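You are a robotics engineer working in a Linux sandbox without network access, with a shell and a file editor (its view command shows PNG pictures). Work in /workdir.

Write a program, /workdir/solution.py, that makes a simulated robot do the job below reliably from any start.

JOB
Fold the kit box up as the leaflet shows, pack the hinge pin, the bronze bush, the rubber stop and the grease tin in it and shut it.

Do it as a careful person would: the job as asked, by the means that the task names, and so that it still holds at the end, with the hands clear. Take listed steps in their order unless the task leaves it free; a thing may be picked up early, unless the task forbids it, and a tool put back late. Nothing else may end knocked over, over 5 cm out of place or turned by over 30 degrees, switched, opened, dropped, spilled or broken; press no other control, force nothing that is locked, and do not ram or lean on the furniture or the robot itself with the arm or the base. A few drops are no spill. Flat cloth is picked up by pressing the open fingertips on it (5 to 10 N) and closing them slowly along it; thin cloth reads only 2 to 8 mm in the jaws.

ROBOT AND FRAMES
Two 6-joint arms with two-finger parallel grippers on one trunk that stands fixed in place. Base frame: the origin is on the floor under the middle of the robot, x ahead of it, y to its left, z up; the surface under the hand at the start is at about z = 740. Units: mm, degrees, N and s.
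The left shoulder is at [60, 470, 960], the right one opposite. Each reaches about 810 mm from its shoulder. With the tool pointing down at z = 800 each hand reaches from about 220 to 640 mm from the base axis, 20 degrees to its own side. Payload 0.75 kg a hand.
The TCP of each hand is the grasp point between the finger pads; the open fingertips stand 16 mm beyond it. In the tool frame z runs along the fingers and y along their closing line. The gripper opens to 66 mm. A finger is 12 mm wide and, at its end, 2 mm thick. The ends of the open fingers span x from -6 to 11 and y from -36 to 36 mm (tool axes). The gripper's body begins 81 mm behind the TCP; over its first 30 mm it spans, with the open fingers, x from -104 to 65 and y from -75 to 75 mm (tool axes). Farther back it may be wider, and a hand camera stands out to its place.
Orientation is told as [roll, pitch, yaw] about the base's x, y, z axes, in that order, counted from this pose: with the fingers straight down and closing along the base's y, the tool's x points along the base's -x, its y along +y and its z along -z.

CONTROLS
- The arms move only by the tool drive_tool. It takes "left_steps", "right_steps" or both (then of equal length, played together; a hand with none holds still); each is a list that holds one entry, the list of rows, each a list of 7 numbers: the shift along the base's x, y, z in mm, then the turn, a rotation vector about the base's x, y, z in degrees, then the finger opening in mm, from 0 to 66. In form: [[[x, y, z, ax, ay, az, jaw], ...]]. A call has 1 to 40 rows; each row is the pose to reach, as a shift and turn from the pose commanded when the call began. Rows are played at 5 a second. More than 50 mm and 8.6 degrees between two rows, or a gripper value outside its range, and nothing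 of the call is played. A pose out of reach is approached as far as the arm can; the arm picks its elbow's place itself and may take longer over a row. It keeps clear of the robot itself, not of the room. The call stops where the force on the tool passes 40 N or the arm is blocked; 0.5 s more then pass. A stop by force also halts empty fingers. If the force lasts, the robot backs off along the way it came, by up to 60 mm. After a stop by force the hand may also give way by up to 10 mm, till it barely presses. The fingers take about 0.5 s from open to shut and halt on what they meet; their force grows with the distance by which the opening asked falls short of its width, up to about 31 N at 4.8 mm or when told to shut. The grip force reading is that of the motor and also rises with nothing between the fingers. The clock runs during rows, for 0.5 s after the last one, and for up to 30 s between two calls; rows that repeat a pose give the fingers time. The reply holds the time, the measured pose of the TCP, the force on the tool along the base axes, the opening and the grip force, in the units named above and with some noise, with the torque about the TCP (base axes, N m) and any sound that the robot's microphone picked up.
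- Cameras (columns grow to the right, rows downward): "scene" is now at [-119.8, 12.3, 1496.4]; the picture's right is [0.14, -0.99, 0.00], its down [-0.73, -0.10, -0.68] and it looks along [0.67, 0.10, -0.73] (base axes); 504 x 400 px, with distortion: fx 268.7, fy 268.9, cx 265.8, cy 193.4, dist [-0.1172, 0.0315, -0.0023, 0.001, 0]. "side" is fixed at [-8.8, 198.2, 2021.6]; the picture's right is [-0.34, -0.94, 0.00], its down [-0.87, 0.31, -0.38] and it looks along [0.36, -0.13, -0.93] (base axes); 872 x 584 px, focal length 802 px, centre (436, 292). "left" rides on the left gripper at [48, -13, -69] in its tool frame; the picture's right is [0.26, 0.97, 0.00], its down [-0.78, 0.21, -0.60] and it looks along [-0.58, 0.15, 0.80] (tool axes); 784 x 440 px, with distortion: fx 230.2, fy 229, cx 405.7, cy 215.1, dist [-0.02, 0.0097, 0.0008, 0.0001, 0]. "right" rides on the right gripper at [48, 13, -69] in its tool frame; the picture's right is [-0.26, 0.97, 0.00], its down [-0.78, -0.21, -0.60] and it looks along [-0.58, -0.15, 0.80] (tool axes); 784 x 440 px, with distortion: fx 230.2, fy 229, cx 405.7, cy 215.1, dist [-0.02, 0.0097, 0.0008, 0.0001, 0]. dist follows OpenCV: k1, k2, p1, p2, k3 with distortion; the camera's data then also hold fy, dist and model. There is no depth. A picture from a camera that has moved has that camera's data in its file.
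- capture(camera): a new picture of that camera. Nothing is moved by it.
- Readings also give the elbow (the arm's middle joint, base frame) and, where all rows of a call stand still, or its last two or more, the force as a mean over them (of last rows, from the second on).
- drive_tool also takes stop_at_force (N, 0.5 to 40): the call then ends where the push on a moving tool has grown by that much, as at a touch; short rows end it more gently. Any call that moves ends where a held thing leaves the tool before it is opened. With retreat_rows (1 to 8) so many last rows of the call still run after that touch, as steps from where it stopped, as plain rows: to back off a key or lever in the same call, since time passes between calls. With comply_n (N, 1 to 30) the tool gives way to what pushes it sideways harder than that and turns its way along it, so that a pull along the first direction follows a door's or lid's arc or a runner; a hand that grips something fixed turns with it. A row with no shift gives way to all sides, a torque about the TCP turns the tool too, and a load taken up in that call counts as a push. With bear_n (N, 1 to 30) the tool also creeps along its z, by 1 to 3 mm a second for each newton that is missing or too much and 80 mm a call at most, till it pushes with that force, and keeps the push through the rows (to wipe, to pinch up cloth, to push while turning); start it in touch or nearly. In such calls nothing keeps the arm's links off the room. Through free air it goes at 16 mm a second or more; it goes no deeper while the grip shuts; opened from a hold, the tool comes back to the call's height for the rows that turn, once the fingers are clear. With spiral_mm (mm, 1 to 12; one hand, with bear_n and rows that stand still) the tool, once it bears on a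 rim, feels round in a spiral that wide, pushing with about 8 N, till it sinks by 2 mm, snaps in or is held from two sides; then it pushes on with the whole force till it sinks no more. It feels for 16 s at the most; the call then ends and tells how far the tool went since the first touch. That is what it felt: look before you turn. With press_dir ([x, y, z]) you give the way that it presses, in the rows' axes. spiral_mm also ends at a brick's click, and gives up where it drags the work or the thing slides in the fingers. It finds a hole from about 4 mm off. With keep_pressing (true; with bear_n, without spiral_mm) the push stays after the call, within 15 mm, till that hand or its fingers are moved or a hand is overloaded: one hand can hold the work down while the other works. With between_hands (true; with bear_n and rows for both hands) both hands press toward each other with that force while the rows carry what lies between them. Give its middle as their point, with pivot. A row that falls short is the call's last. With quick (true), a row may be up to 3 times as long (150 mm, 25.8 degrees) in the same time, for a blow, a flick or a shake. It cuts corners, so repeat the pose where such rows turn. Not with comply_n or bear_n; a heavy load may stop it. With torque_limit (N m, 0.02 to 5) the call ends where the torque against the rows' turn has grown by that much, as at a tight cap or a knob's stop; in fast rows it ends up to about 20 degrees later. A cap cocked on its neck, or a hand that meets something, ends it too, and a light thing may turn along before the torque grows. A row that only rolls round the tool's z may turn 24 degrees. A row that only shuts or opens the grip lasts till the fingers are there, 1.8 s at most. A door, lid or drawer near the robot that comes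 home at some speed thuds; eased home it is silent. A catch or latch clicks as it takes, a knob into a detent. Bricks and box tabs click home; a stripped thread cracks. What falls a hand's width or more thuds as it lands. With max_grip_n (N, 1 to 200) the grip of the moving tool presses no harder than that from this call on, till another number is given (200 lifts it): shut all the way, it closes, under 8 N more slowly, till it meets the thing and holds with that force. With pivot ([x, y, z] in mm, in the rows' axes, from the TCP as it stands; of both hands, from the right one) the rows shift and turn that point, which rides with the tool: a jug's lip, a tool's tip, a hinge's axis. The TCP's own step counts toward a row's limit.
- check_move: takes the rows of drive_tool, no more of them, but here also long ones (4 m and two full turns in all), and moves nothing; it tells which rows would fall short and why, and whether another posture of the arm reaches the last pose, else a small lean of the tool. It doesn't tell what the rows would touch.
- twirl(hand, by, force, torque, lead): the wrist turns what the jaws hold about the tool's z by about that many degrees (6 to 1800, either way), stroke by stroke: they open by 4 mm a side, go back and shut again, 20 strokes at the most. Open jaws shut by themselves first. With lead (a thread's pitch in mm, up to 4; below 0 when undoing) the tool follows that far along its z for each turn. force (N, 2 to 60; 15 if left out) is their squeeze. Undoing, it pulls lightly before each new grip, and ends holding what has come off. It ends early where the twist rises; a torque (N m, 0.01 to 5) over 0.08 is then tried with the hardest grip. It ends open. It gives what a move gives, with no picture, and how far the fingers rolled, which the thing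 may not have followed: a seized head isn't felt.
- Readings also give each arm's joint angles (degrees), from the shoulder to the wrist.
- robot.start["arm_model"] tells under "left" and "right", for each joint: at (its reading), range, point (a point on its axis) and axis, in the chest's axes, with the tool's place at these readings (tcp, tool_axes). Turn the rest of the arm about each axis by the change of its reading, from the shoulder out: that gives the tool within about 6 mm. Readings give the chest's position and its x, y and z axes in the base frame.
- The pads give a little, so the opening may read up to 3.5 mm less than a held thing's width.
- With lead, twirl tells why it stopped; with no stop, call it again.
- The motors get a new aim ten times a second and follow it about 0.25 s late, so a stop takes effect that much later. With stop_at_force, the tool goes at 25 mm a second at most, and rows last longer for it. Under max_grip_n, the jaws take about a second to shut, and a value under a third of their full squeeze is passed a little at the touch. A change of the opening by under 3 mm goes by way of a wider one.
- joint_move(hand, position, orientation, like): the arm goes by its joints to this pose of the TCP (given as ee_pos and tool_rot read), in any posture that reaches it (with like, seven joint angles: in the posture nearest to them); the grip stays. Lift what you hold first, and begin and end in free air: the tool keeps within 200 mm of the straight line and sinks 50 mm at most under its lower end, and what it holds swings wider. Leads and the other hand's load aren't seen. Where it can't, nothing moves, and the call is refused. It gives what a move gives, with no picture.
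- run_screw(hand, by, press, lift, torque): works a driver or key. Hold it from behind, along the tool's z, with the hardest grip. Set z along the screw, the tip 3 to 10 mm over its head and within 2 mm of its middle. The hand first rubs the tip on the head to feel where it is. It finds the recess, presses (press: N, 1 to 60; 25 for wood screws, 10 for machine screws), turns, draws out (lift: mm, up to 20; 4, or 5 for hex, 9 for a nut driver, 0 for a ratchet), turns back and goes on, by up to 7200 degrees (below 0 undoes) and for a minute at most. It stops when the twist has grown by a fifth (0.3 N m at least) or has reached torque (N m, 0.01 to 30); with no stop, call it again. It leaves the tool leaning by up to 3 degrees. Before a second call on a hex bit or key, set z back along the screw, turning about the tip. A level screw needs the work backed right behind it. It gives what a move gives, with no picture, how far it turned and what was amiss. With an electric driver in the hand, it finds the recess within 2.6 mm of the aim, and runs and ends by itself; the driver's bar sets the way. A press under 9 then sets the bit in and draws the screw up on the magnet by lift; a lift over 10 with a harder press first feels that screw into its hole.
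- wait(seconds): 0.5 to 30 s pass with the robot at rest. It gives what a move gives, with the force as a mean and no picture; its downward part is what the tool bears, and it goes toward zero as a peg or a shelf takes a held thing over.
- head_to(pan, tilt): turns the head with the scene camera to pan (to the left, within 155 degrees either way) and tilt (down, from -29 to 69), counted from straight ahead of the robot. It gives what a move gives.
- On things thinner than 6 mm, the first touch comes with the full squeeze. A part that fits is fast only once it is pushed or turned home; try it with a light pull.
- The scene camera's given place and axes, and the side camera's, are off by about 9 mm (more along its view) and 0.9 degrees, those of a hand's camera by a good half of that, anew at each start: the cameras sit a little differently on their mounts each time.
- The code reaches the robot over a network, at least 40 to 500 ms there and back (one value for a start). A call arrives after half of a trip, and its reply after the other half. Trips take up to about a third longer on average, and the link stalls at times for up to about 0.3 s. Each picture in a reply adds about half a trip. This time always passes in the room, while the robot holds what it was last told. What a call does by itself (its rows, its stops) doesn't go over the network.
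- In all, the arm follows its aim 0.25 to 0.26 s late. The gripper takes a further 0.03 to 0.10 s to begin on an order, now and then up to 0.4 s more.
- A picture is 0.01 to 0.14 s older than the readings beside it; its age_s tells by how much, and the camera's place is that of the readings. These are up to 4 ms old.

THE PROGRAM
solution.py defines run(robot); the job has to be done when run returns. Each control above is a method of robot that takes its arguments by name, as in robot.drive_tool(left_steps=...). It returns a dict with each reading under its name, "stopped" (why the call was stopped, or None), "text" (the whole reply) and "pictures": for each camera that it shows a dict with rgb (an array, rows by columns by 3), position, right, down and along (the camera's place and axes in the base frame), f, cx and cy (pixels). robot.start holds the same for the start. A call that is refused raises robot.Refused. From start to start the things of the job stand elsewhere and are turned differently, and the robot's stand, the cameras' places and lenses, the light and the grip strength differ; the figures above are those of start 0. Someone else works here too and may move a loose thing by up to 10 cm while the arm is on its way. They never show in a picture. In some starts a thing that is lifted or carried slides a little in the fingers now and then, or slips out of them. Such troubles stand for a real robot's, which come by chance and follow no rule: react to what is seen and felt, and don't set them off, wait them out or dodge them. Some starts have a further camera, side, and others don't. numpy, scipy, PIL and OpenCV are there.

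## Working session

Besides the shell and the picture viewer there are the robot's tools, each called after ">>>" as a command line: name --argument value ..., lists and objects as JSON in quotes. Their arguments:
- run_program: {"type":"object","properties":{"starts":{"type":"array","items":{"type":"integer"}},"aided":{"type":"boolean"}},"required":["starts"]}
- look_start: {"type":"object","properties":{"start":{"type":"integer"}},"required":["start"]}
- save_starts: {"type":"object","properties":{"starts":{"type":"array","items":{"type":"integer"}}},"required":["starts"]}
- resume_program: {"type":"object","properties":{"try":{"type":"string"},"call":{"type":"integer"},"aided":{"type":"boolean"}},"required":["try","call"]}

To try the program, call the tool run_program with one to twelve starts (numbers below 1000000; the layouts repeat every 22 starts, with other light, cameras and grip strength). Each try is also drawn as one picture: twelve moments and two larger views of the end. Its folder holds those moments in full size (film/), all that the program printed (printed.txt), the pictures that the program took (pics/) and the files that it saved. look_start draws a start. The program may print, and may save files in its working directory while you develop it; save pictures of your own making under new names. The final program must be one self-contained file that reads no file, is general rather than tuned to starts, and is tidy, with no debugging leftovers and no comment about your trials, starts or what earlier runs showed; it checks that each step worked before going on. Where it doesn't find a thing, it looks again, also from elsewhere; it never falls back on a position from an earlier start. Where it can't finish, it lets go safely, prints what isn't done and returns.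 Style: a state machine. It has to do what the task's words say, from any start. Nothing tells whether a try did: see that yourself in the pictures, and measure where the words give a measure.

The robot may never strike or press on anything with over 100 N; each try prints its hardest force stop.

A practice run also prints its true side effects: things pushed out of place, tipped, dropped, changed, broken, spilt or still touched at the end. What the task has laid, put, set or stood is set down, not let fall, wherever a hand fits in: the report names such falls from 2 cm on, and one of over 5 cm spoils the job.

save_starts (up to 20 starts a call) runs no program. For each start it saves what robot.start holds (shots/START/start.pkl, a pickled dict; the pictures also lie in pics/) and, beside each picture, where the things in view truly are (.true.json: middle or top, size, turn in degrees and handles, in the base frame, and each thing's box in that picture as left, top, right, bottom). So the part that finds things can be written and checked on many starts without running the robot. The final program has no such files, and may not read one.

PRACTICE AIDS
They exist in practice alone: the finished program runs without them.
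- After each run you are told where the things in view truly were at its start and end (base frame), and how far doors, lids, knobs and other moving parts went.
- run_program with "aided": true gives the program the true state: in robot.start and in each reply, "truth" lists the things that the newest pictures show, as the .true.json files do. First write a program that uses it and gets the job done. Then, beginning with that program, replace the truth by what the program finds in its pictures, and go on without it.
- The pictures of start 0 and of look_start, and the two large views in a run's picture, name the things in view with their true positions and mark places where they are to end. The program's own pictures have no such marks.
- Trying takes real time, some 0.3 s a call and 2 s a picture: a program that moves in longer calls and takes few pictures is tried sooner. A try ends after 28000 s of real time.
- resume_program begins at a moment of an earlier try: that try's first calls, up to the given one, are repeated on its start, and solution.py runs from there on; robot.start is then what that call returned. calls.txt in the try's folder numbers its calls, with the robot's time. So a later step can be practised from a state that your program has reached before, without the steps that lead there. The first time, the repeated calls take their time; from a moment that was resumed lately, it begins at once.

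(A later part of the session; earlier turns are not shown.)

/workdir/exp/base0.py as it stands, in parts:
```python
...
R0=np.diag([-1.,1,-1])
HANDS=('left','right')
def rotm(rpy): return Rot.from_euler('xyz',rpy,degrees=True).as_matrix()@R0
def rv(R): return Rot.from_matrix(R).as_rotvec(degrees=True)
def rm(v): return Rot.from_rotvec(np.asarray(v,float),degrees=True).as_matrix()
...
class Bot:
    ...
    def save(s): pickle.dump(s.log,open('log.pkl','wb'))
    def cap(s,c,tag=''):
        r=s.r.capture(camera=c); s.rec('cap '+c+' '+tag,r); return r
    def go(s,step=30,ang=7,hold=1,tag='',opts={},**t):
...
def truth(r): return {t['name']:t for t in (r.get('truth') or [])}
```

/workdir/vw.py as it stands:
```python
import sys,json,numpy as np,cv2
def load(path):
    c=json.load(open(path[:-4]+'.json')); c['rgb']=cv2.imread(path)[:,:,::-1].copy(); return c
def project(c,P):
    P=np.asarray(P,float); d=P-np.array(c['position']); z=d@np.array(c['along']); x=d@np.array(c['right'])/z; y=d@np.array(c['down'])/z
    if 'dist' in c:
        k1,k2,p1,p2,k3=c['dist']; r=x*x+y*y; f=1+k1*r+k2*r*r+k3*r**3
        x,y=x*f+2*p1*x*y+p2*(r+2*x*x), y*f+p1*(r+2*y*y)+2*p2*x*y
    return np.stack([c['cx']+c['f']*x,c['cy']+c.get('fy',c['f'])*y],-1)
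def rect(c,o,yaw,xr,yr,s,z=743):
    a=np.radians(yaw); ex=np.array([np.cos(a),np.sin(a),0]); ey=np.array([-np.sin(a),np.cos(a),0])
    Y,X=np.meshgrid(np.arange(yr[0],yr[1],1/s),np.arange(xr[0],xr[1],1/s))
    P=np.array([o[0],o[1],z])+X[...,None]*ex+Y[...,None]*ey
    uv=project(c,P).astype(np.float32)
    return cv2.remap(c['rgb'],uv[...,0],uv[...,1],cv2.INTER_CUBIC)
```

```bash
cd /workdir; cat > exp/flat.py <<'EOF'
import sys; sys.path.insert(0,'/workdir'); sys.path.insert(0,'/workdir/exp')
from vw import *; from base0 import *
from scipy.optimize import least_squares
from scipy.ndimage import map_coordinates
half=[(0,-178),(34,-178),(35,-181),(66,-181),(67,-178),(86.5,-178),(89,-132.5),(96,-132),(129.5,-132),(139.5,-114),(139.5,-73),(141,-73),(141,73),(139.5,73),(139.5,109),(129.5,128.3),(96,128.3),(87,131),(100,135),(110,144.5),(119,158),(128,175),(128,246),(88,260),(88,268),(82,268.5),(71,308.5),(0,308.5)]
OUT=np.array(half+[(-x,y) for x,y in half[-2:0:-1]],float)
def samples(poly,d=4):
    P=[];N=[]
    for a,b in zip(poly,np.roll(poly,-1,0)):
        L=np.linalg.norm(b-a)
        if L<10: continue
        t=(b-a)/L
        for s in np.arange(3,L-2.9,d): P.append(a+t*s); N.append([t[1],-t[0]])
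    return np.array(P),np.array(N)
SP,SN=samples(OUT)
def tan(rgb):
    f=rgb.astype(np.float32)
    return f[...,0]-f[...,2]
def moved(c,x):
    R=rm(x[3:]); d=dict(c); d['position']=np.array(c['position'])+x[:3]
    for k in('right','down','along'): d[k]=R@c[k]
    return d
def fit(c,o,yaw):
    Rb=rm([0,0,yaw]); f=cv2.GaussianBlur(c['rgb'].astype(np.float32),(0,0),.7); T=f[...,0]-f[...,2]; L=f.mean(2); ch=T/(L+8)
    P=np.c_[SP,np.zeros(len(SP))]@Rb.T+[o[0],o[1],743]; N=np.c_[SN,np.zeros(len(SP))]@Rb.T
    P[((c['position']-P)*N).sum(1)>0,2]=740
    x=np.zeros(6); H,W=T.shape
    for rng in(40,25,12,6,4,4):
        cc=moved(c,x); uv=project(cc,P); t=project(cc,P+np.cross([0,0,1],N))-uv; n=np.c_[t[:,1],-t[:,0]]; n/=np.linalg.norm(n,axis=1)[:,None]
        n*=np.sign(((project(cc,P+N)-uv)*n).sum(1))[:,None]
        d=(P-cc['position']); ok=(d@cc['along']>.4*np.linalg.norm(d,axis=1))&(uv[:,0]>3)&(uv[:,0]<W-4)&(uv[:,1]>3)&(uv[:,1]<H-4)
        s=np.arange(-rng-3,rng+3.1,.5); q=uv[:,None]+n[:,None]*s[:,None]; g=lambda I:map_coordinates(I,[q[...,1],q[...,0]],order=1,mode='nearest')
        t,l,h=g(T),g(L),g(ch)
        gr=(t[:,5:-7]-t[:,7:-5]); good=(h[:,:-12]>.35)&(h[:,12:]<.2)&(l[:,12:]>.25*l[:,:-12])
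        g2=gr*good; k=g2[:,1:-1].argmax(1)+1; i=np.arange(len(k)); ok&=g2[i,k]>5
        a,b,cq=gr[i,k-1],gr[i,k],gr[i,k+1]; off=s[6:-6][k]+.5*np.clip(.5*(a-cq)/(a-2*b+cq-1e-9),-1,1)
        tgt=uv+n*off[:,None]
        if ok.sum()<20: return None
        res=lambda x:np.r_[((project(moved(c,x),P[ok])-tgt[ok])*n[ok]).sum(1),x[:3]/30,x[3:]/10]
        r=least_squares(res,x,loss='cauchy',f_scale=max(.5,rng/8)); x=r.x
    e=r.fun[:-6]; C=np.linalg.inv(r.jac.T@r.jac)
    return x,(abs(e)<1).sum(),np.median(abs(e)),np.sqrt(np.diag(C))
if __name__=='__main__':
    out={}; acc=0; wsum=0
    for s,yaw in((0,-7.7),(6,164.2),(9,-17.3)):
        log=pickle.load(open(f'runs/004_start{s}/log.pkl','rb')); o=truth(log[0])['kit box']['centre']; out[s]=[]
        for i,r in enumerate(log):
            if r['tag'].startswith('cap'):
                h=r['tag'].split()[1]; c=r['pictures'][h]; f=fit(c,o,yaw)
                if f is None: print('fail'); continue
                cc=moved(c,f[0])
                if s==0 and i<36: print(h,np.round(f[0],1),f[1],round(f[2],2),np.round(f[3],2))
                out[s].append((h,{k:v for k,v in c.items() if k!='rgb'},f,{k:v for k,v in r.items() if k!='pictures'},{k:v for k,v in log[i-1].items() if k!='pictures'}))
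                if f[2]<.5 and f[1]>120 and h in HANDS:
                    im=rect(cc,o,yaw,(-160,160),(-200,330),4).astype(np.float32); w=(im.mean(2,keepdims=True)>45)*1.
                    acc=acc+im*w; wsum=wsum+w
    pickle.dump(out,open('exp/cal.pkl','wb'))
    im=acc/(wsum+1e-6); im=(im+im[::-1])/2; im=np.ascontiguousarray(np.clip(im*1.3,0,255).astype(np.uint8)[:,:,::-1])
    for p in OUT: cv2.circle(im,(int((p[1]+200)*4),int((p[0]+160)*4)),2,(0,0,255),-1)
    cv2.imwrite('pics/a.png',im[640:1240,50:2070])
EOF
python3 exp/flat.py
```

```text
scene [-10.9   1.9 -25.8   0.1  -2.   -0.6] 325 0.1 [2.69 6.78 3.88 0.33 0.26 0.24]
side [-24.2  -3.5 -31.8  -0.2  -1.4   0.3] 331 0.16 [4.38 8.21 2.92 0.32 0.21 0.13]
left [ 0.1 -4.6 -5.8 -1.5 -0.7  0.3] 132 0.18 [0.78 0.43 0.38 0.05 0.16 0.14]
left [ 0.8 -1.  -5.6 -1.7  0.9 -0.2] 122 0.16 [1.64 1.21 0.53 0.17 0.43 0.1 ]
left [-0.5  5.  -7.2 -2.6  0.8  0.5] 82 0.1 [3.37 5.77 5.71 1.31 0.69 0.95]
left [ 3.3 -1.1 -0.6 -1.2  0.7 -0.7] 68 0.11 [4.61 7.5  7.54 1.74 0.69 1.28]
left [-4.4  3.6 -2.4 -3.2 -0.1  0.1] 71 0.29 [3.16 3.18 1.96 1.04 1.04 0.18]
left [ 2.3  0.6 -3.7 -2.4  1.7  0.5] 82 0.27 [7.49 2.8  1.8  0.93 2.44 0.23]
fail
left [-0.9  1.2 -1.5 -1.7 -1.4  1.2] 143 0.11 [0.97 0.65 2.92 0.16 0.57 0.18]
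fail
fail
left [-3.4  0.5 -6.9 -1.   1.2  0.1] 119 0.11 [0.6  0.49 1.23 0.21 0.14 0.2 ]
left [-1.2  3.5 -2.4 -1.3 -1.4  1.1] 183 0.15 [0.82 0.84 1.2  0.12 0.16 0.08]
left [-2.8 -0.3 -7.8  0.8 -0.6  1.8] 189 0.14 [0.65 0.96 1.01 0.07 0.13 0.21]
left [-0.5  2.7 -3.8  0.9 -0.5  1.9] 189 0.15 [0.42 0.21 0.71 0.08 0.1  0.06]
left [-2.1  1.3 -4.7  0.8  0.1  1.9] 184 0.11 [1.53 0.42 0.91 0.06 0.2  0.15]
left [-0.1  1.3 -5.7  0.7  0.1  1.7] 180 0.08 [3.19 0.41 1.27 0.11 0.22 0.21]
fail
fail
fail
fail
fail
fail
fail
fail
fail
fail
fail
```

View /workdir/pics/a.png

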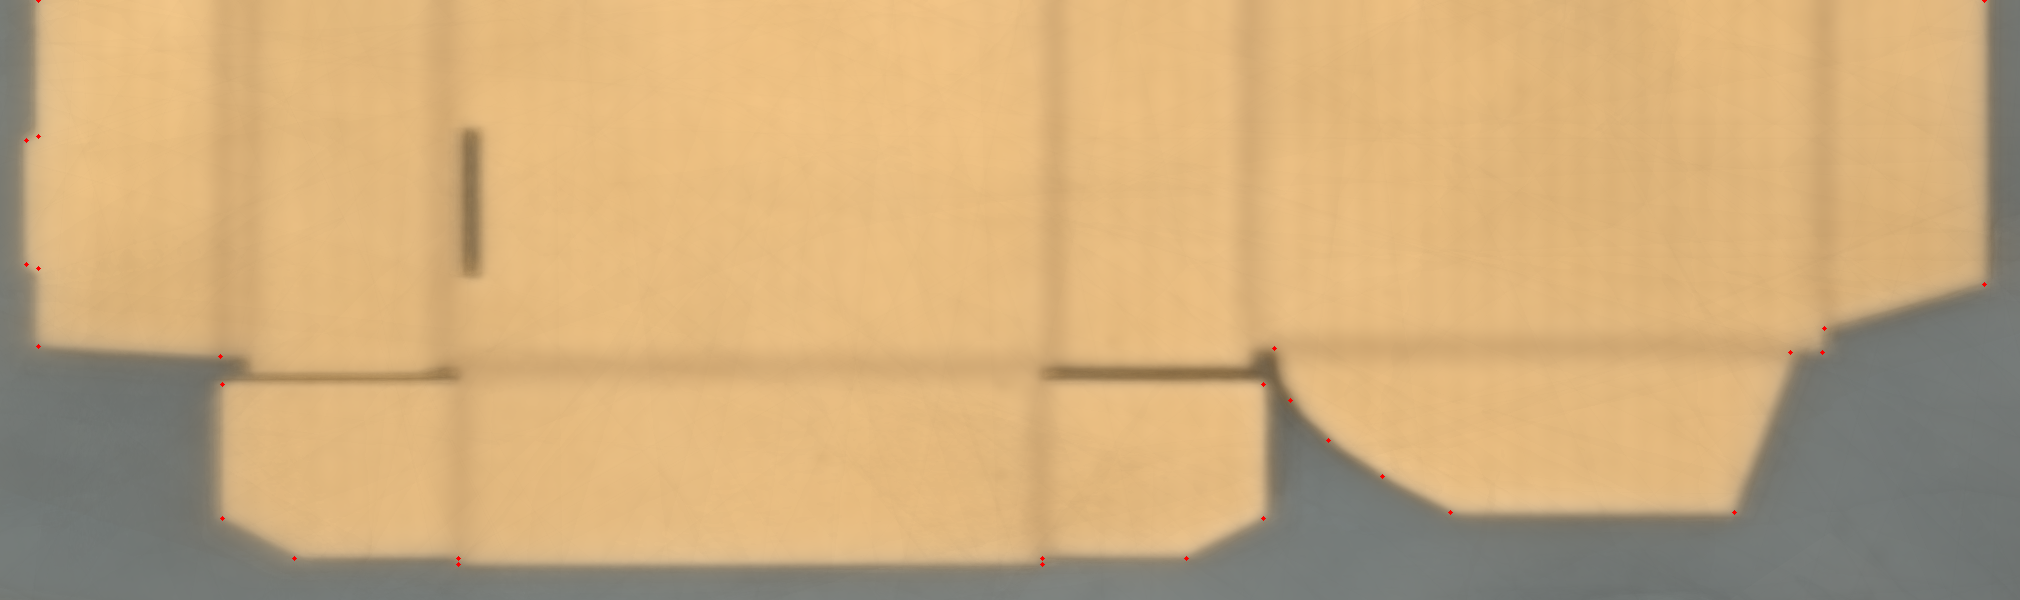

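```bash
cd /workdir; python3 - <<'EOF'
s=open('exp/flat.py').read()
import re
s=re.sub(r"half=\[.*\]\n","half=[(0,-178),(33.5,-178),(34,-181),(67,-181),(67.5,-178),(86.5,-178),(89,-133),(95,-133),(129.5,-133),(139.5,-114),(139.5,-73),(141,-73),(141,73),(139.5,73),(139.5,110),(129.5,129),(95,129),(87,131.3),(100,135.3),(110,144.5),(119,158.5),(128.3,176),(128.3,246.3),(88,261),(88,268),(83,268.5),(71,308.5),(0,308.5)]\n",s,count=1)
s=s.replace("good=(h[:,:-12]>.35)&(h[:,12:]<.2)&","good=(h[:,:-12]-h[:,12:]>.3)&").replace("if s==0 and i<36: print","if 0: print").replace("print('fail')","print('fail',s,i,h)")
open('exp/flat.py','w').write(s)
EOF
python3 exp/flat.py
cat > exp/kin.py <<'EOF'
import numpy as np
from base0 import rm
def chain(h,q):
    # q: 6 joint angles; returns points, axes, tcp, R
    sg=1 if h=='left' else -1
    R=np.eye(3); p=np.array([60,470.*sg,960]); P=[];A=[]
    for ax,a,off in zip([[0,0,-sg],[0,1,0],[0,1,0],[-sg,0,0],[0,1,0],[-sg,0,0]],[q[0],q[1],q[2]-90,q[3],q[4],q[5]],[[0,0,0],[59.55,0,300],[200,0,0],[100,0,0],[105,0,0],[94.7,0,0]]):
        P.append(p);A.append(R@ax); R=R@rm(np.array(ax)*a); p=p+R@off
    return np.array(P),np.array(A),p,R@np.array([[0,0,1],[0,1,0],[-1,0,0.]])
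def q6(r,h): q=r[h+'_joint angles']; return np.array(q[:2]+q[3:])
EOF
cat > exp/a1.py <<'EOF'
from flat import *; from kin import *
np.set_printoptions(suppress=True,linewidth=200,precision=2)
D=pickle.load(open('exp/cal.pkl','rb'))
for s in D:
  for H in HANDS:
    rows=[d for d in D[s] if d[0]==H and d[2][2]<.3 and d[2][1]>90]; E=[];Q=[]
    for h,c,f,r,prev in rows:
        q=q6(r,h); P,A,p,R=chain(h,q); Rr=rotm(r[h+'_tool_rot']); E.append(np.r_[p-r[h+'_ee_pos'],rv(R@Rr.T),Rr.T@(c['position']-r[h+'_ee_pos'])])
        J=np.vstack([np.cross(A,p-P).T*np.pi/180,A.T]); cm=r['cmd'][h]
        dq=np.linalg.solve(J,np.r_[cm[0]-r[h+'_ee_pos'],rv(cm[1]@Rr.T)])
        tau=np.cross(A,p-P)@np.array(prev[h+'_mean force'])/1000+A@prev[h+'_ft_torque']
        if s==0 and H=='left': print(cm[0]-r[h+'_ee_pos'],dq,tau)
    print(s,H,len(rows),'fk',np.mean(E,0),np.std(E,0)[:6])
    for mode in (0,1,2):
        def res(x,show=False):
            o=[]
            for h,c,f,r,prev in rows:
                P,A,p,R=chain(h,q6(r,h)); pc=c['position']
                com=[(P[1]+P[2])/2,(P[2]+P[4])/2,P[4]+.45*(p-P[4])-R[:,0]*15]; m=[.8,.75,1.0]
                tau=np.array([sum(A[j]@np.cross(com[k]-P[j],[0,0,-9.81*m[k]/1000]) for k in range(3) if j<=[1,3,5][k]) for j in range(6)])
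                dq=x[:6]+(mode>0)*x[12:18]*tau+(mode>1)*x[18:24]*np.tanh(tau/.05)
                dp=np.cross(A,pc-P).T@dq*np.pi/180+R@x[6:9]; dr=A.T@dq+R@x[9:12]
                e=np.r_[dp,dr]-f[0]; o.append(e/(np.r_[[.3]*3,[.1]*3]+f[3]*.3) if not show else e)
            return np.array(o) if show else np.r_[np.ravel(o),x[:6]/2,x[6:9]/4,x[9:12]/.5,x[12:]/3]
        x=least_squares(res,np.zeros(24),loss='soft_l1').x
        print('  ',mode,'mad',np.median(abs(res(x,True)),0), *([x[:6],x[6:12],x[12:18],x[18:]] if mode==2 else []))
EOF
python3 exp/a1.py
```

```text
fail 0 17 left
fail 0 21 left
fail 0 23 left
fail 0 45 left
fail 6 21 left
fail 6 35 left
fail 6 37 left
fail 6 39 left
fail 6 41 left
fail 9 21 left
fail 9 43 left
fail 9 72 right
fail 9 76 right
fail 9 80 rightTraceback (most recent call last):
  File "/workdir/exp/a1.py", line 8, in <module>
    q=q6(r,h); P,A,p,R=chain(h,q); Rr=rotm(r[h+'_tool_rot']); E.append(np.r_[p-r[h+'_ee_pos'],rv(R@Rr.T),Rr.T@(c['position']-r[h+'_ee_pos'])])
  File "/workdir/exp/kin.py", line 10, in q6
    def q6(r,h): q=r[h+'_joint angles']; return np.array(q[:2]+q[3:])
                   ~^^^^^^^^^^^^^^^^^^^
KeyError: 'left_joint angles'
```

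```bash
cd /workdir; sed -i 's/for h,c,f,r,prev in rows:/for h,c,f,r0,r in rows:/; s/prev\[/r[/g' exp/a1.py; python3 exp/a1.py; python3 -c "
import pickle
D=pickle.load(open('exp/cal.pkl','rb')); r=D[0][3][3]; print({k:v for k,v in r.items() if k not in('truth','cmd')}, len(r['truth'])); print(len(D[0][3][4]['truth']))"
```

```text
[ 5.85 -5.93  2.96] [ 0.23  1.05 -2.52 -0.54  1.05  0.61] [ 0.07  1.11  3.59 -0.03  2.4  -0.07]
{'stopped': None, 'taken': '', 'tag': 'cap left ', 'text': 'taken'} 16
16Traceback (most recent call last):
  File "/workdir/exp/a1.py", line 11, in <module>
    tau=np.cross(A,p-P)@np.array(r[h+'_mean force'])/1000+A@r[h+'_ft_torque']
                                 ~^^^^^^^^^^^^^^^^^
KeyError: 'left_mean force'
```

```bash
cd /workdir; sed -i "s/_mean force/_ft_force/" exp/a1.py; python3 exp/a1.py; python3 -c "
import pickle,collections
for s in (0,6,9):
  L=pickle.load(open(f'runs/004_start{s}/log.pkl','rb'))
  for i,r in enumerate(L):
    for l in r['text'].split('\n'):
        if not l.startswith(('t:','left_','right_','chest','head','taken','left joints allow','right joints allow')): print(s,i,l[:300])
" | head -30
```

```text
[ 5.85 -5.93  2.96] [ 0.23  1.05 -2.52 -0.54  1.05  0.61] [-0.01  0.76  3.6  -0.06  2.55 -0.07]
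[ -2.61 -22.91  18.93] [ 1.81 -2.65  2.17  0.74 -6.43 28.72] [-1.09  0.15 -2.35 -0.3  -2.06 -0.15]
[  96.57 -180.74    8.03] [ 35.48   1.17 -37.24 -28.55 -16.42 -76.12] [-0.08 -1.49 -1.27  0.51  0.1  -0.1 ]
[  95.85 -180.82    6.6 ] [  12.87    4.6   -15.23  -27.95  -27.18 -110.56] [ 0.05 -1.22 -1.21 -0.09 -0.1   0.15]
[  97.81 -180.73   12.3 ] [ 46.73  13.61 -52.79 -66.27   4.11 -24.27] [-0.73  0.55 -2.39  0.2  -1.64 -0.1 ]
[  80.26 -200.78    3.55] [   0.44  -11.77  -52.34  -54.84 -100.27  -58.3 ] [-1.08 -2.01 -2.    0.32  0.9  -0.05]
[  88.05 -199.74    9.22] [ 10.98   7.07 -49.3  -94.4  -45.39  -7.9 ] [ 0.59 -0.03  1.55 -0.4  -0.04 -0.09]
[   5.84 -148.27   25.66] [ 28.95 -12.73 -28.38  28.96 -73.5   31.45] [-0.83  1.9  -0.67  0.24 -0.22  0.06]
[  42.1  -248.9   -34.16] [ 46.23  15.57 -36.84  59.51 -40.6   38.3 ] [-0.61 -0.54 -0.72 -0.09  0.17 -0.28]
[  45.74 -207.83  -26.58] [ 49.88   6.7  -38.22  35.66 -70.76  26.37] [-0.17  2.3   2.18  0.04 -0.91  0.18]
[  40.32 -209.57  -31.54] [ 50.24  -5.21 -22.53  27.12 -66.01  42.78] [ 0.62 -0.58  1.15 -0.37  0.43  0.14]
[  37.94 -204.    -32.5 ] [ 85.58  -6.16  -7.28  45.22 -85.31  45.78] [-0.71  0.47 -1.38  0.29 -0.56 -0.08]
[  33.98 -357.37  -19.72] [ 99.53   9.78 -36.06 -30.17 -57.82  30.29] [ 0.58  0.6   2.45 -0.68  0.25 -0.03]
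[  30.1  -357.98  -20.76] [101.09 -18.28 -20.21  35.88 -65.83 -17.2 ] [-1.33  1.05 -1.21  0.72 -1.    0.09]
0 left 14 fk [  0.     0.03  -0.05   0.02  -0.02  -0.01  47.69 -12.58 -69.27] [0.24 0.29 0.19 0.07 0.05 0.05]
   0 mad [1.2  0.55 0.9  0.07 0.28 0.08]
   1 mad [1.14 0.46 0.56 0.07 0.12 0.07]
   2 mad [1.12 0.56 0.61 0.06 0.08 0.05] [-0.53 -0.57  0.31  1.84 -1.82 -1.17] [ 0.34 -4.31  7.49 -0.61 -0.79  0.11] [ 0.    0.14  0.04  0.26 -0.7  -3.14] [-0.   -1.35  0.71 -0.06  0.28  0.42]
0 right 19 fk [ -0.09   0.01   0.13   0.01  -0.01   0.04  47.92  12.5  -69.68] [0.32 0.22 0.32 0.06 0.06 0.06]
   0 mad [1.14 1.12 0.77 0.1  0.18 0.19]
   1 mad [1.08 1.06 0.8  0.15 0.27 0.13]
   2 mad [1.18 1.06 0.8  0.09 0.27 0.15] [-0.19 -0.39  0.09  2.12 -1.58  2.35] [ 4.21 -6.38  4.29  0.33  0.31  0.13] [ 0.    0.04  0.2   1.1  -1.67  2.4 ] [ 0.   -0.9   0.2  -0.18  0.24 -0.19]
6 left 9 fk [  0.19   0.09   0.01   0.06  -0.01  -0.01  48.01 -12.62 -69.73] [0.19 0.23 0.29 0.05 0.05 0.05]
   0 mad [0.8  2.66 0.31 0.1  0.27 0.23]
   1 mad [0.47 2.81 0.7  0.16 0.24 0.14]
   2 mad [0.36 2.55 0.28 0.14 0.35 0.07] [-1.26 -0.43  1.5   3.27 -1.66 -0.42] [ 2.32 -3.39  6.44 -0.47  0.1   0.06] [-0.    0.07  0.13 -1.66  0.19  0.2 ] [-0.   -1.   -0.46  0.29 -0.3  -0.35]
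6 right 18 fk [ -0.12   0.04  -0.07  -0.01   0.     0.04  47.86  12.32 -69.99] [0.2  0.26 0.3  0.04 0.05 0.05]
   0 mad [0.94 0.95 0.77 0.15 0.3  0.11]
   1 mad [0.89 0.77 0.7  0.24 0.25 0.11]
   2 mad [0.75 0.72 0.82 0.14 0.23 0.11] [ 0.37  0.19 -0.07 -1.3  -1.09 -1.15] [ 8.41  7.18 -9.52  0.45  0.14 -0.09] [-0.   -0.03  0.12 -0.09  1.26  0.35] [-0.    0.43 -0.17 -0.19 -0.26 -0.03]
9 left 11 fk [ -0.04   0.09  -0.01   0.05   0.01  -0.01  47.62 -13.   -69.2 ] [0.22 0.17 0.21 0.04 0.04 0.06]
   0 mad [2.25 0.63 0.78 0.18 0.21 0.07]
   1 mad [1.76 0.16 0.81 0.14 0.24 0.07]
   2 mad [1.49 0.18 0.79 0.18 0.21 0.07] [ 1.27 -0.54  0.72 -1.82 -2.01 -1.05] [-0.65  0.41  4.83  0.07 -0.34  0.05] [-0.    0.11 -0.44  0.6  -0.32 -0.3 ] [-0.   -1.29  1.77 -0.02 -0.17  0.31]
9 right 8 fk [ -0.06   0.01   0.03  -0.05   0.     0.04  47.84  11.71 -69.61] [0.2  0.21 0.22 0.03 0.04 0.05]
   0 mad [1.09 0.8  0.45 0.09 0.06 0.06]
   1 mad [1.02 0.31 0.32 0.15 0.07 0.08]
   2 mad [0.85 0.38 0.24 0.07 0.07 0.06] [-0.82 -0.13  0.3   3.39 -0.17 -1.06] [-3.61  1.83 -1.57  0.02  0.01 -0.1 ] [-0.   -0.05 -0.26  0.3  -0.28 -0.58] [-0.   -0.28  0.69 -0.12  0.24  0.18]
0 6 left hand out of reach, approached as far as the arm can: row 23 (row 23: joint 6 at its end (1 is at the shoulder); short by 6.0 mm and 7.0 degrees)
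0 8 left hand out of reach, approached as far as the arm can: row 1 (row 1: joint 6 at its end (1 is at the shoulder); short by 7.0 mm and 5.0 degrees)
0 10 left hand out of reach, approached as far as the arm can: row 1 (row 1: joint 6 at its end (1 is at the shoulder); short by 20.0 mm and 7.0 degrees)
0 14 left hand out of reach, approached as far as the arm can: row 3 (row 3: joint 6 at its end (1 is at the shoulder); short by 10.0 mm and 7.0 degrees)
0 28 left hand out of reach, approached as far as the arm can: row 13 (row 13: joint 4 at its end (1 is at the shoulder); short by 10.0 mm and 8.0 degrees)
0 32 left hand out of reach, approached as far as the arm can: row 4 (row 4: joint 4 at its end (1 is at the shoulder); short by 4.0 mm and 7.0 degrees)
0 34 left hand out of reach, approached as far as the arm can: row 1 (row 1: joint 4 at its end (1 is at the shoulder); short by 22.0 mm and 5.0 degrees)
0 36 left hand out of reach, approached as far as the arm can: row 3 (row 3: joint 6 at its end (1 is at the shoulder); short by 4.0 mm and 3.0 degrees)
0 42 left hand out of reach, approached as far as the arm can: row 2 (row 2: joint 6 at its end (1 is at the shoulder); short by 6.0 mm and 3.0 degrees)
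0 61 right hand out of reach, approached as far as the arm can: row 6 (row 6: joint 6 at its end (1 is at the shoulder); short by 9.0 mm and 7.0 degrees)
0 71 right hand out of reach, approached as far as the arm can: row 10 (row 10: joint 6 at its end (1 is at the shoulder); short by 8.0 mm and 8.0 degrees)
0 73 right hand out of reach, approached as far as the arm can: row 16 (row 16: the arm is stretched; short by 6.0 mm and 6.0 degrees)
0 79 right hand out of reach, approached as far as the arm can: row 6 (row 6: joint 6 at its end (1 is at the shoulder); short by 4.0 mm and 7.0 degrees)
0 81 right hand out of reach, approached as far as the arm can: row 1 (row 1: joint 6 at its end (1 is at the shoulder); short by 2.0 mm and 4.0 degrees)
0 91 right hand out of reach, approached as far as the arm can: row 4 (row 4: joint 2 at its end (1 is at the shoulder); short by 8.0 mm and 7.0 degrees)
6 8 left hand out of reach, approached as far as the arm can: row 23 (row 23: joint 6 at its end (1 is at the shoulder); short by 4.0 mm and 4.0 degrees)
6 10 left hand out of reach, approached as far as the arm can: row 1 (row 1: joint 6 at its end (1 is at the shoulder); short by 7.0 mm and 2.0 degrees)
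6 12 left hand out of reach, approached as far as the arm can: row 1 (row 1: joint 6 at its end (1 is at the shoulder); short by 20.0 mm and 3.0 degrees)
6 14 left hand out of reach, approached as far as the arm can: row 2 (row 2: joint 6 at its end (1 is at the shoulder); short by 5.0 mm and 7.0 degrees)
6 18 left hand out of reach, approached as far as the arm can: row 2 (row 2: joint 6 at its end (1 is at the shoulder); short by 8.0 mm and 6.0 degrees)
6 22 left hand out of reach, approached as far as the arm can: row 18 (row 18: joint 6 at its end (1 is at the shoulder); short by 8.0 mm and 8.0 degrees)
6 24 left hand out of reach, approached as far as the arm can: row 1 (row 1: joint 6 at its end (1 is at the shoulder); short by 5.0 mm and 6.0 degrees)
6 26 left hand out of reach, approached as far as the arm can: row 12 (row 12: the arm would meet the robot's body; short by 8.0 mm and 5.0 degrees)
6 28 left hand out of reach, approached as far as the arm can: row 2 (row 2: joint 4 at its end (1 is at the shoulder); short by 27.0 mm and 3.0 degrees)
6 32 left hand out of reach, approached as far as the arm can: row 5 (row 5: joint 4 at its end (1 is at the shoulder); short by 4.0 mm and 3.0 degrees)
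6 42 left hand out of reach, approached as far as the arm can: row 14 (row 14: joint 6 at its end (1 is at the shoulder); short by 3.0 mm and 4.0 degrees)
6 44 left hand out of reach, approached as far as the arm can: row 5 (row 5: the arm would meet the robot's body; short by 16.0 mm and 3.0 degrees)
6 46 left hand out of reach, approached as far as the arm can: row 6 (row 6: joint 6 at its end (1 is at the shoulder); short by 12.0 mm and 6.0 degrees)
6 48 left hand out of reach, approached as far as the arm can: row 1 (row 1: joint 6 at its end (1 is at the shoulder); short by 21.0 mm and 1.0 degrees)
6 57 right hand out of reach, approached as far as the arm can: row 8 (row 8: joint 6 at its end (1 is at the shoulder); short by 4.0 mm and 7.0 degrees)Exception ignored on flushing sys.stdout:
BrokenPipeError: [Errno 32] Broken pipe
```

```bash
cd /workdir; cat > exp/a2.py <<'EOF'
from flat import *
import glob
ims=[]
for s in range(22):
    st=pickle.load(open(f'shots/{s}/start.pkl','rb')); c=st['pictures']['side']
    im=rect(c,[0,0],0,(100,900),(-600,600),.32,z=740)[::-1,::-1,::-1]; im=cv2.convertScaleAbs(im,alpha=100/im.mean())
    for x in range(200,900,100): cv2.line(im,(0,int((900-x)*.32)),(384,int((900-x)*.32)),(0,255,0) if x in(300,700) else (90,90,90),1)
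    cv2.line(im,(192,0),(192,256),(0,255,0),1); cv2.putText(im,str(s),(3,20),0,.7,(0,0,255),2)
    ims.append(im)
ims+=[ims[0]*0]*3
cv2.imwrite('pics/a.png',np.vstack([np.hstack(ims[i:i+5]) for i in range(0,25,5)]))
EOF
python3 exp/a2.py
```

```text
(no output)
```

View /workdir/pics/a.png

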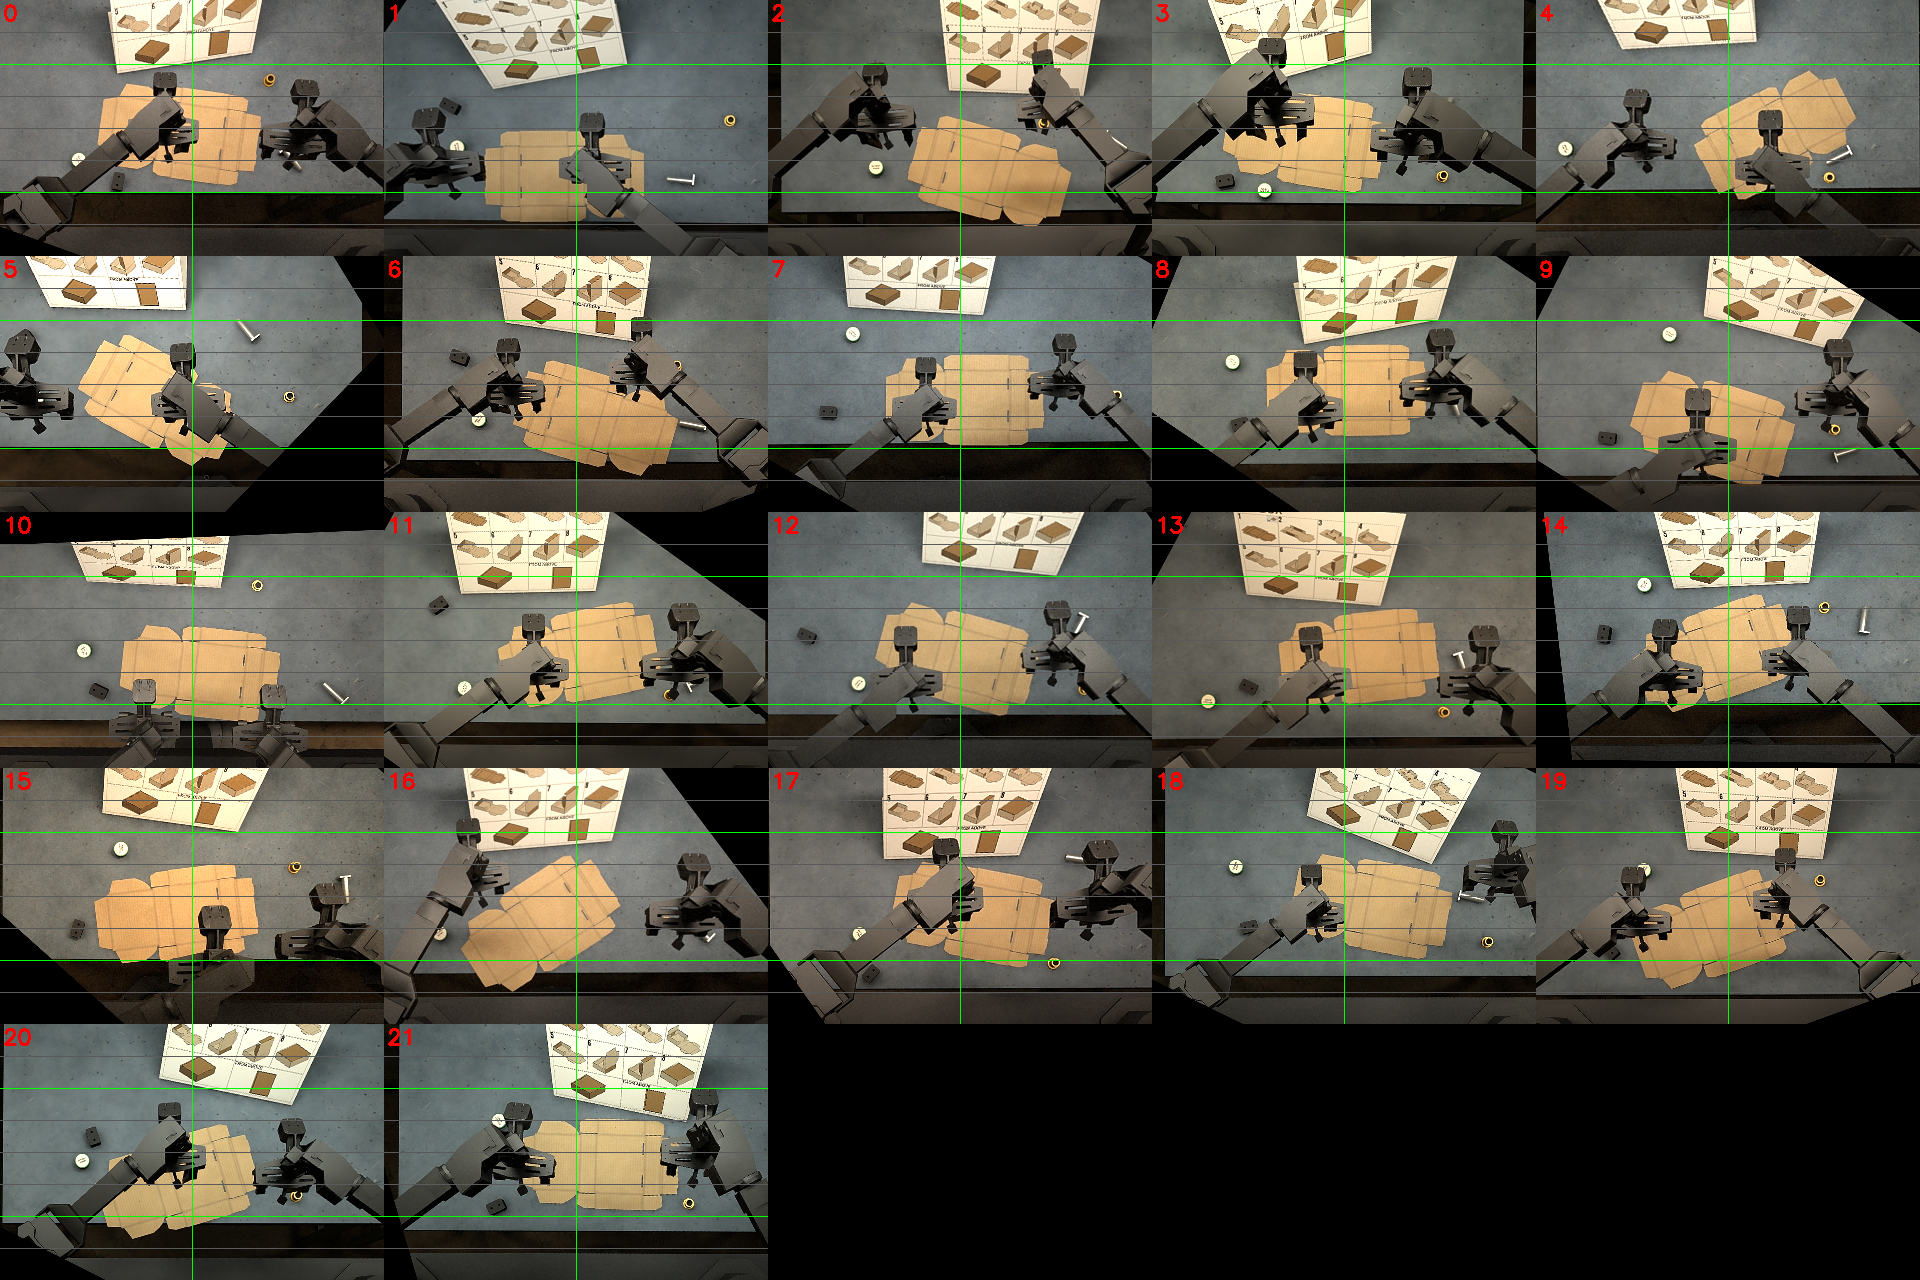

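```bash
cd /workdir; cat > exp/a2.py <<'EOF'
from flat import *
L=pickle.load(open('runs/004_start0/log.pkl','rb')); ims=[]
for i,r in enumerate(L):
    if r['tag'].startswith('cap right'):
        ims.append((L[i-1]['right_opening'],r['pictures']['right']['rgb']))
print([o for o,_ in ims])
g=lambda im:(255*(im/255.)**.45).astype(np.uint8)[:,:,::-1]
a=np.mean([im for o,im in ims if o>60],0); b=np.mean([im for o,im in ims if o<5],0)
cv2.imwrite('pics/a.png',np.vstack([cv2.resize(g(x)[130:440,130:730],None,fx=2,fy=2,interpolation=cv2.INTER_CUBIC) for x in (a,b)]))
EOF
python3 exp/a2.py
```

```text
[66.0, 66.0, 40.0, 20.0, 0.0, 65.8, 65.8, 65.8, 39.8, 19.8, 0.0, 66.0, 66.0, 66.0, 40.0, 20.0, 0.0, 66.0, 66.0, 66.0, 40.0, 20.0]
```

View /workdir/pics/a.png

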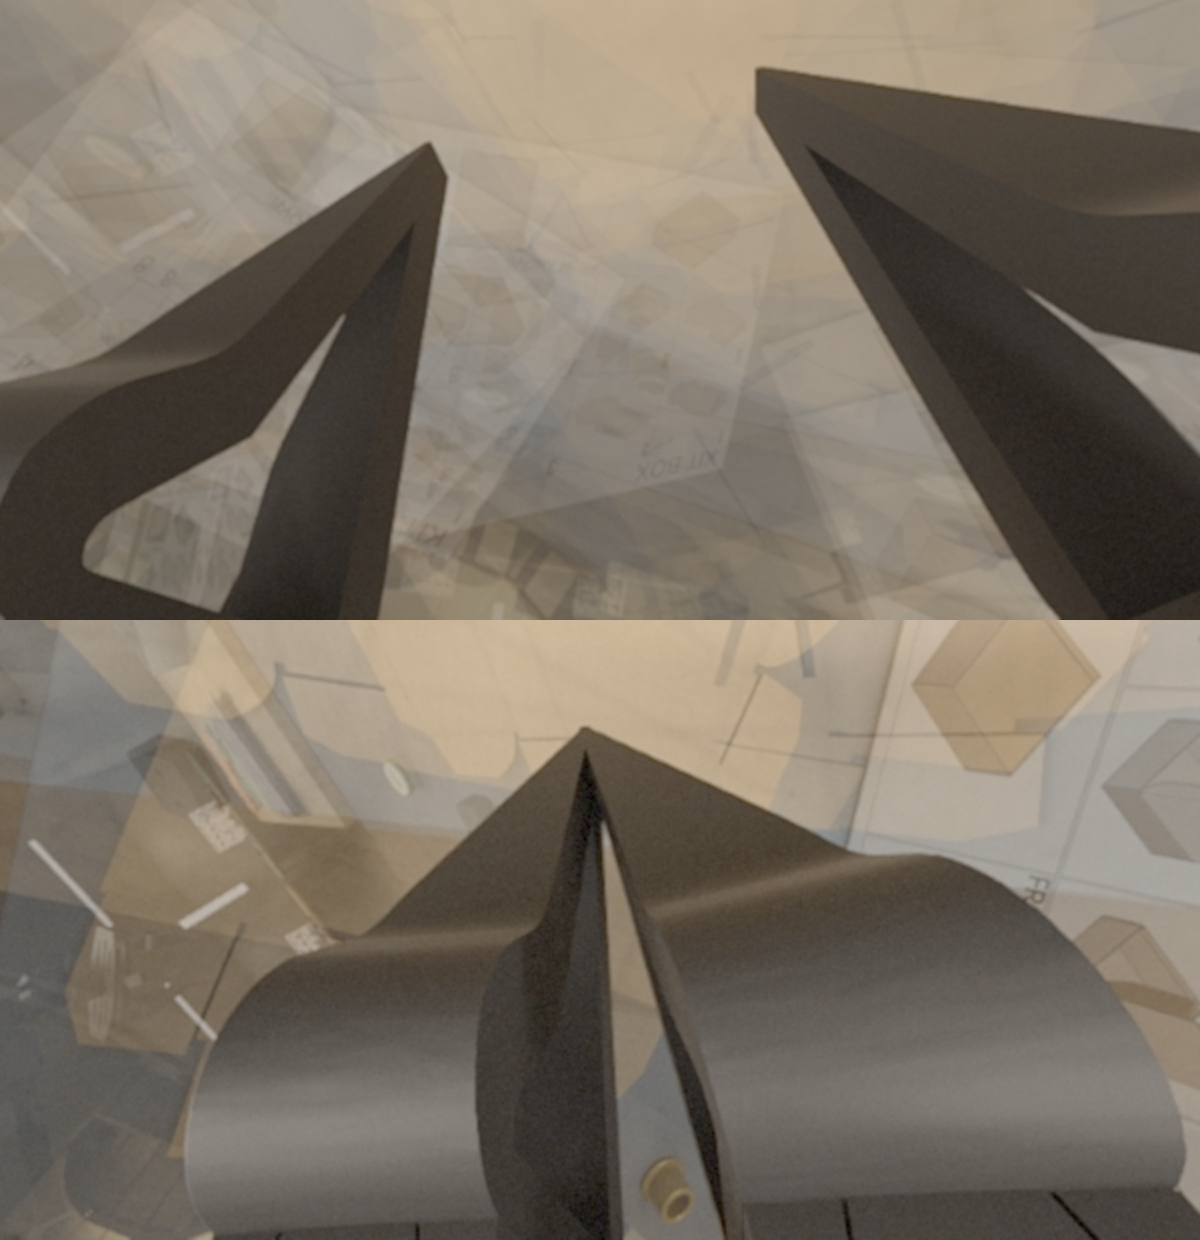

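```bash
cd /workdir; cat > exp/kin2.py <<'EOF'
TOOL_AXES=np.array([[0,0,1],[0,1,0],[-1,0,0.]])
def chain(h,q):
    sg=1 if h=='left' else -1
    R=np.eye(3); p=np.array([60,470.*sg,960]); P=[];A=[]
    for ax,a,off in zip([[0,0,-sg],[0,1,0],[0,1,0],[-sg,0,0],[0,1,0],[-sg,0,0]],[q[0],q[1],q[2]-90,q[3],q[4],q[5]],[[0,0,0],[59.55,0,300],[200,0,0],[100,0,0],[105,0,0],[94.7,0,0]]):
        P.append(p);A.append(R@ax); R=R@rm(np.array(ax)*a); p=p+R@off
    return np.array(P),np.array(A),p,R@TOOL_AXES
def q6(r,h): q=r[h+'_joint angles']; return np.array(q[:2]+q[3:])
def ik(h,p,R):
    sg=1 if h=='left' else -1
    w=np.asarray(p,float)-199.7*R[:,2]-[60,470.*sg,960]; az=np.degrees(np.arctan2(w[1],w[0])); d=np.linalg.norm(w); a=np.hypot(59.55,300)
    if d>a+300: return None
    up=np.degrees(np.arcsin(w[2]/d)+np.arccos((a*a+d*d-9e4)/(2*a*d))); k=np.degrees(np.arctan2(300,59.55))
    q2=k-up; q3=90-k+180-np.degrees(np.arccos((a*a+9e4-d*d)/(600*a)))
    M=(rm([0,0,az])@rm([0,q2+q3-90,0])).T@R@TOOL_AXES.T
    a4,a5,a6=Rot.from_matrix(M).as_euler('XYX',degrees=True)
    return np.array([-sg*az,q2,q3,-sg*a4,a5,-sg*a6])
def jgo(b,jaw=66,hold=1,tag='',speed=5,**t):
    q0={h:ik(h,*b.cmd[h][:2]) for h in t}; n=max(int(np.ceil(abs(t[h]-q0[h]).max()/speed)) for h in t) or 1
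    return b.go(hold=hold,tag=tag,step=45,ang=8,**{h:[(*chain(h,q0[h]+(t[h]-q0[h])*i/n)[2:],jaw) for i in range(1,n+1)] for h in t})
def tool(az,tilt,spin=0): return rm([0,0,az])@rm([0,-tilt,0])@R0@rm([0,0,spin])
np.set_printoptions(suppress=True,linewidth=200,precision=2)
EOF
cat > exp/e2.py <<'EOF'
def run(robot):
    b=Bot(robot)
    def show(r,tag,hs=HANDS):
        for h in hs: print(tag,h[0],r['t'],'dq',ik(h,*b.cmd[h][:2])-q6(r,h),'p',np.array(r[h+'_ee_pos']),'dp',b.cmd[h][0]-r[h+'_ee_pos'],'F',r.get(h+'_mean force',r[h+'_ft_force']))
    try:
        q={'left':ik('left',[400,150,860],tool(-45,10)),'right':ik('right',[400,-150,860],tool(80,35))}
        print(q)
        show(jgo(b,hold=2,**q),'base')
        for j in range(6):
            for d in (4,0,-4,0,-.5,-1,-1.5,-2,0):
                e=np.eye(6)[j]*d
                show(jgo(b,hold=2,speed=2,**{h:q[h]+e for h in q}),f'j{j} {d}')
        for k in range(3): show(robot.wait(seconds=4),'wait')
        jgo(b,left=ik('left',[400,60,980],tool(-90,10,180+20)) if 0 else ik('left',[400,60,970],tool(-70,10)),right=ik('right',[420,-40,790],tool(85,50)),jaw=66)
        for spin,jaw in((0,0),(0,66),(45,0),(90,0),(90,66),(-90,0)):
            jgo(b,right=ik('right',[420,-40,790],tool(85,50,spin)),jaw=jaw,hold=3); b.cap('left',f'{spin}'); b.cap('side')
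        jgo(b,left=ik('left',[350,250,950],tool(-45,10)),right=ik('right',[400,-80,790],tool(50,15)),jaw=0)
        for z in (780,775,770,765,760,755,750,745,740,735,730,740,750,760,770,780,790):
            r=b.go(right=(np.array([400,-80,z]),tool(50,15),0),hold=2); show(r,f'z{z}',['right'])
            if r['stopped']: break
    finally: b.save()
EOF
cat exp/base0.py exp/kin2.py exp/e2.py > solution.py; cat exp/base0.py exp/kin2.py > exp/kin.py; cd exp; python3 -c "
from kin import *
for h,q in(('left',[52,17.5,68,20,95.8,51.7]),('right',[24.8,48.8,97.9,120.7,94.0,-148.8])): print(ik(h,*chain(h,q)[2:]))
for s in (0,45,90,-90): print(ik('right',[420,-40,790],tool(85,50,s)))
print(ik('left',[400,60,970],tool(-70,10)))"
```

```text
[52.  17.5 68.  20.  95.8 51.7]
[  24.8   48.8   97.9  120.7   94.  -148.8]
[  38.69   42.05   96.4    86.87   33.7  -120.17]
[ 38.69  42.05  96.4   86.87  33.7  -75.17]
[ 38.69  42.05  96.4   86.87  33.7  -30.17]
[ 38.69  42.05  96.4   86.87  33.7  149.83]
[ 48.99  29.87  64.68   3.68  76.13 -21.6 ]
```

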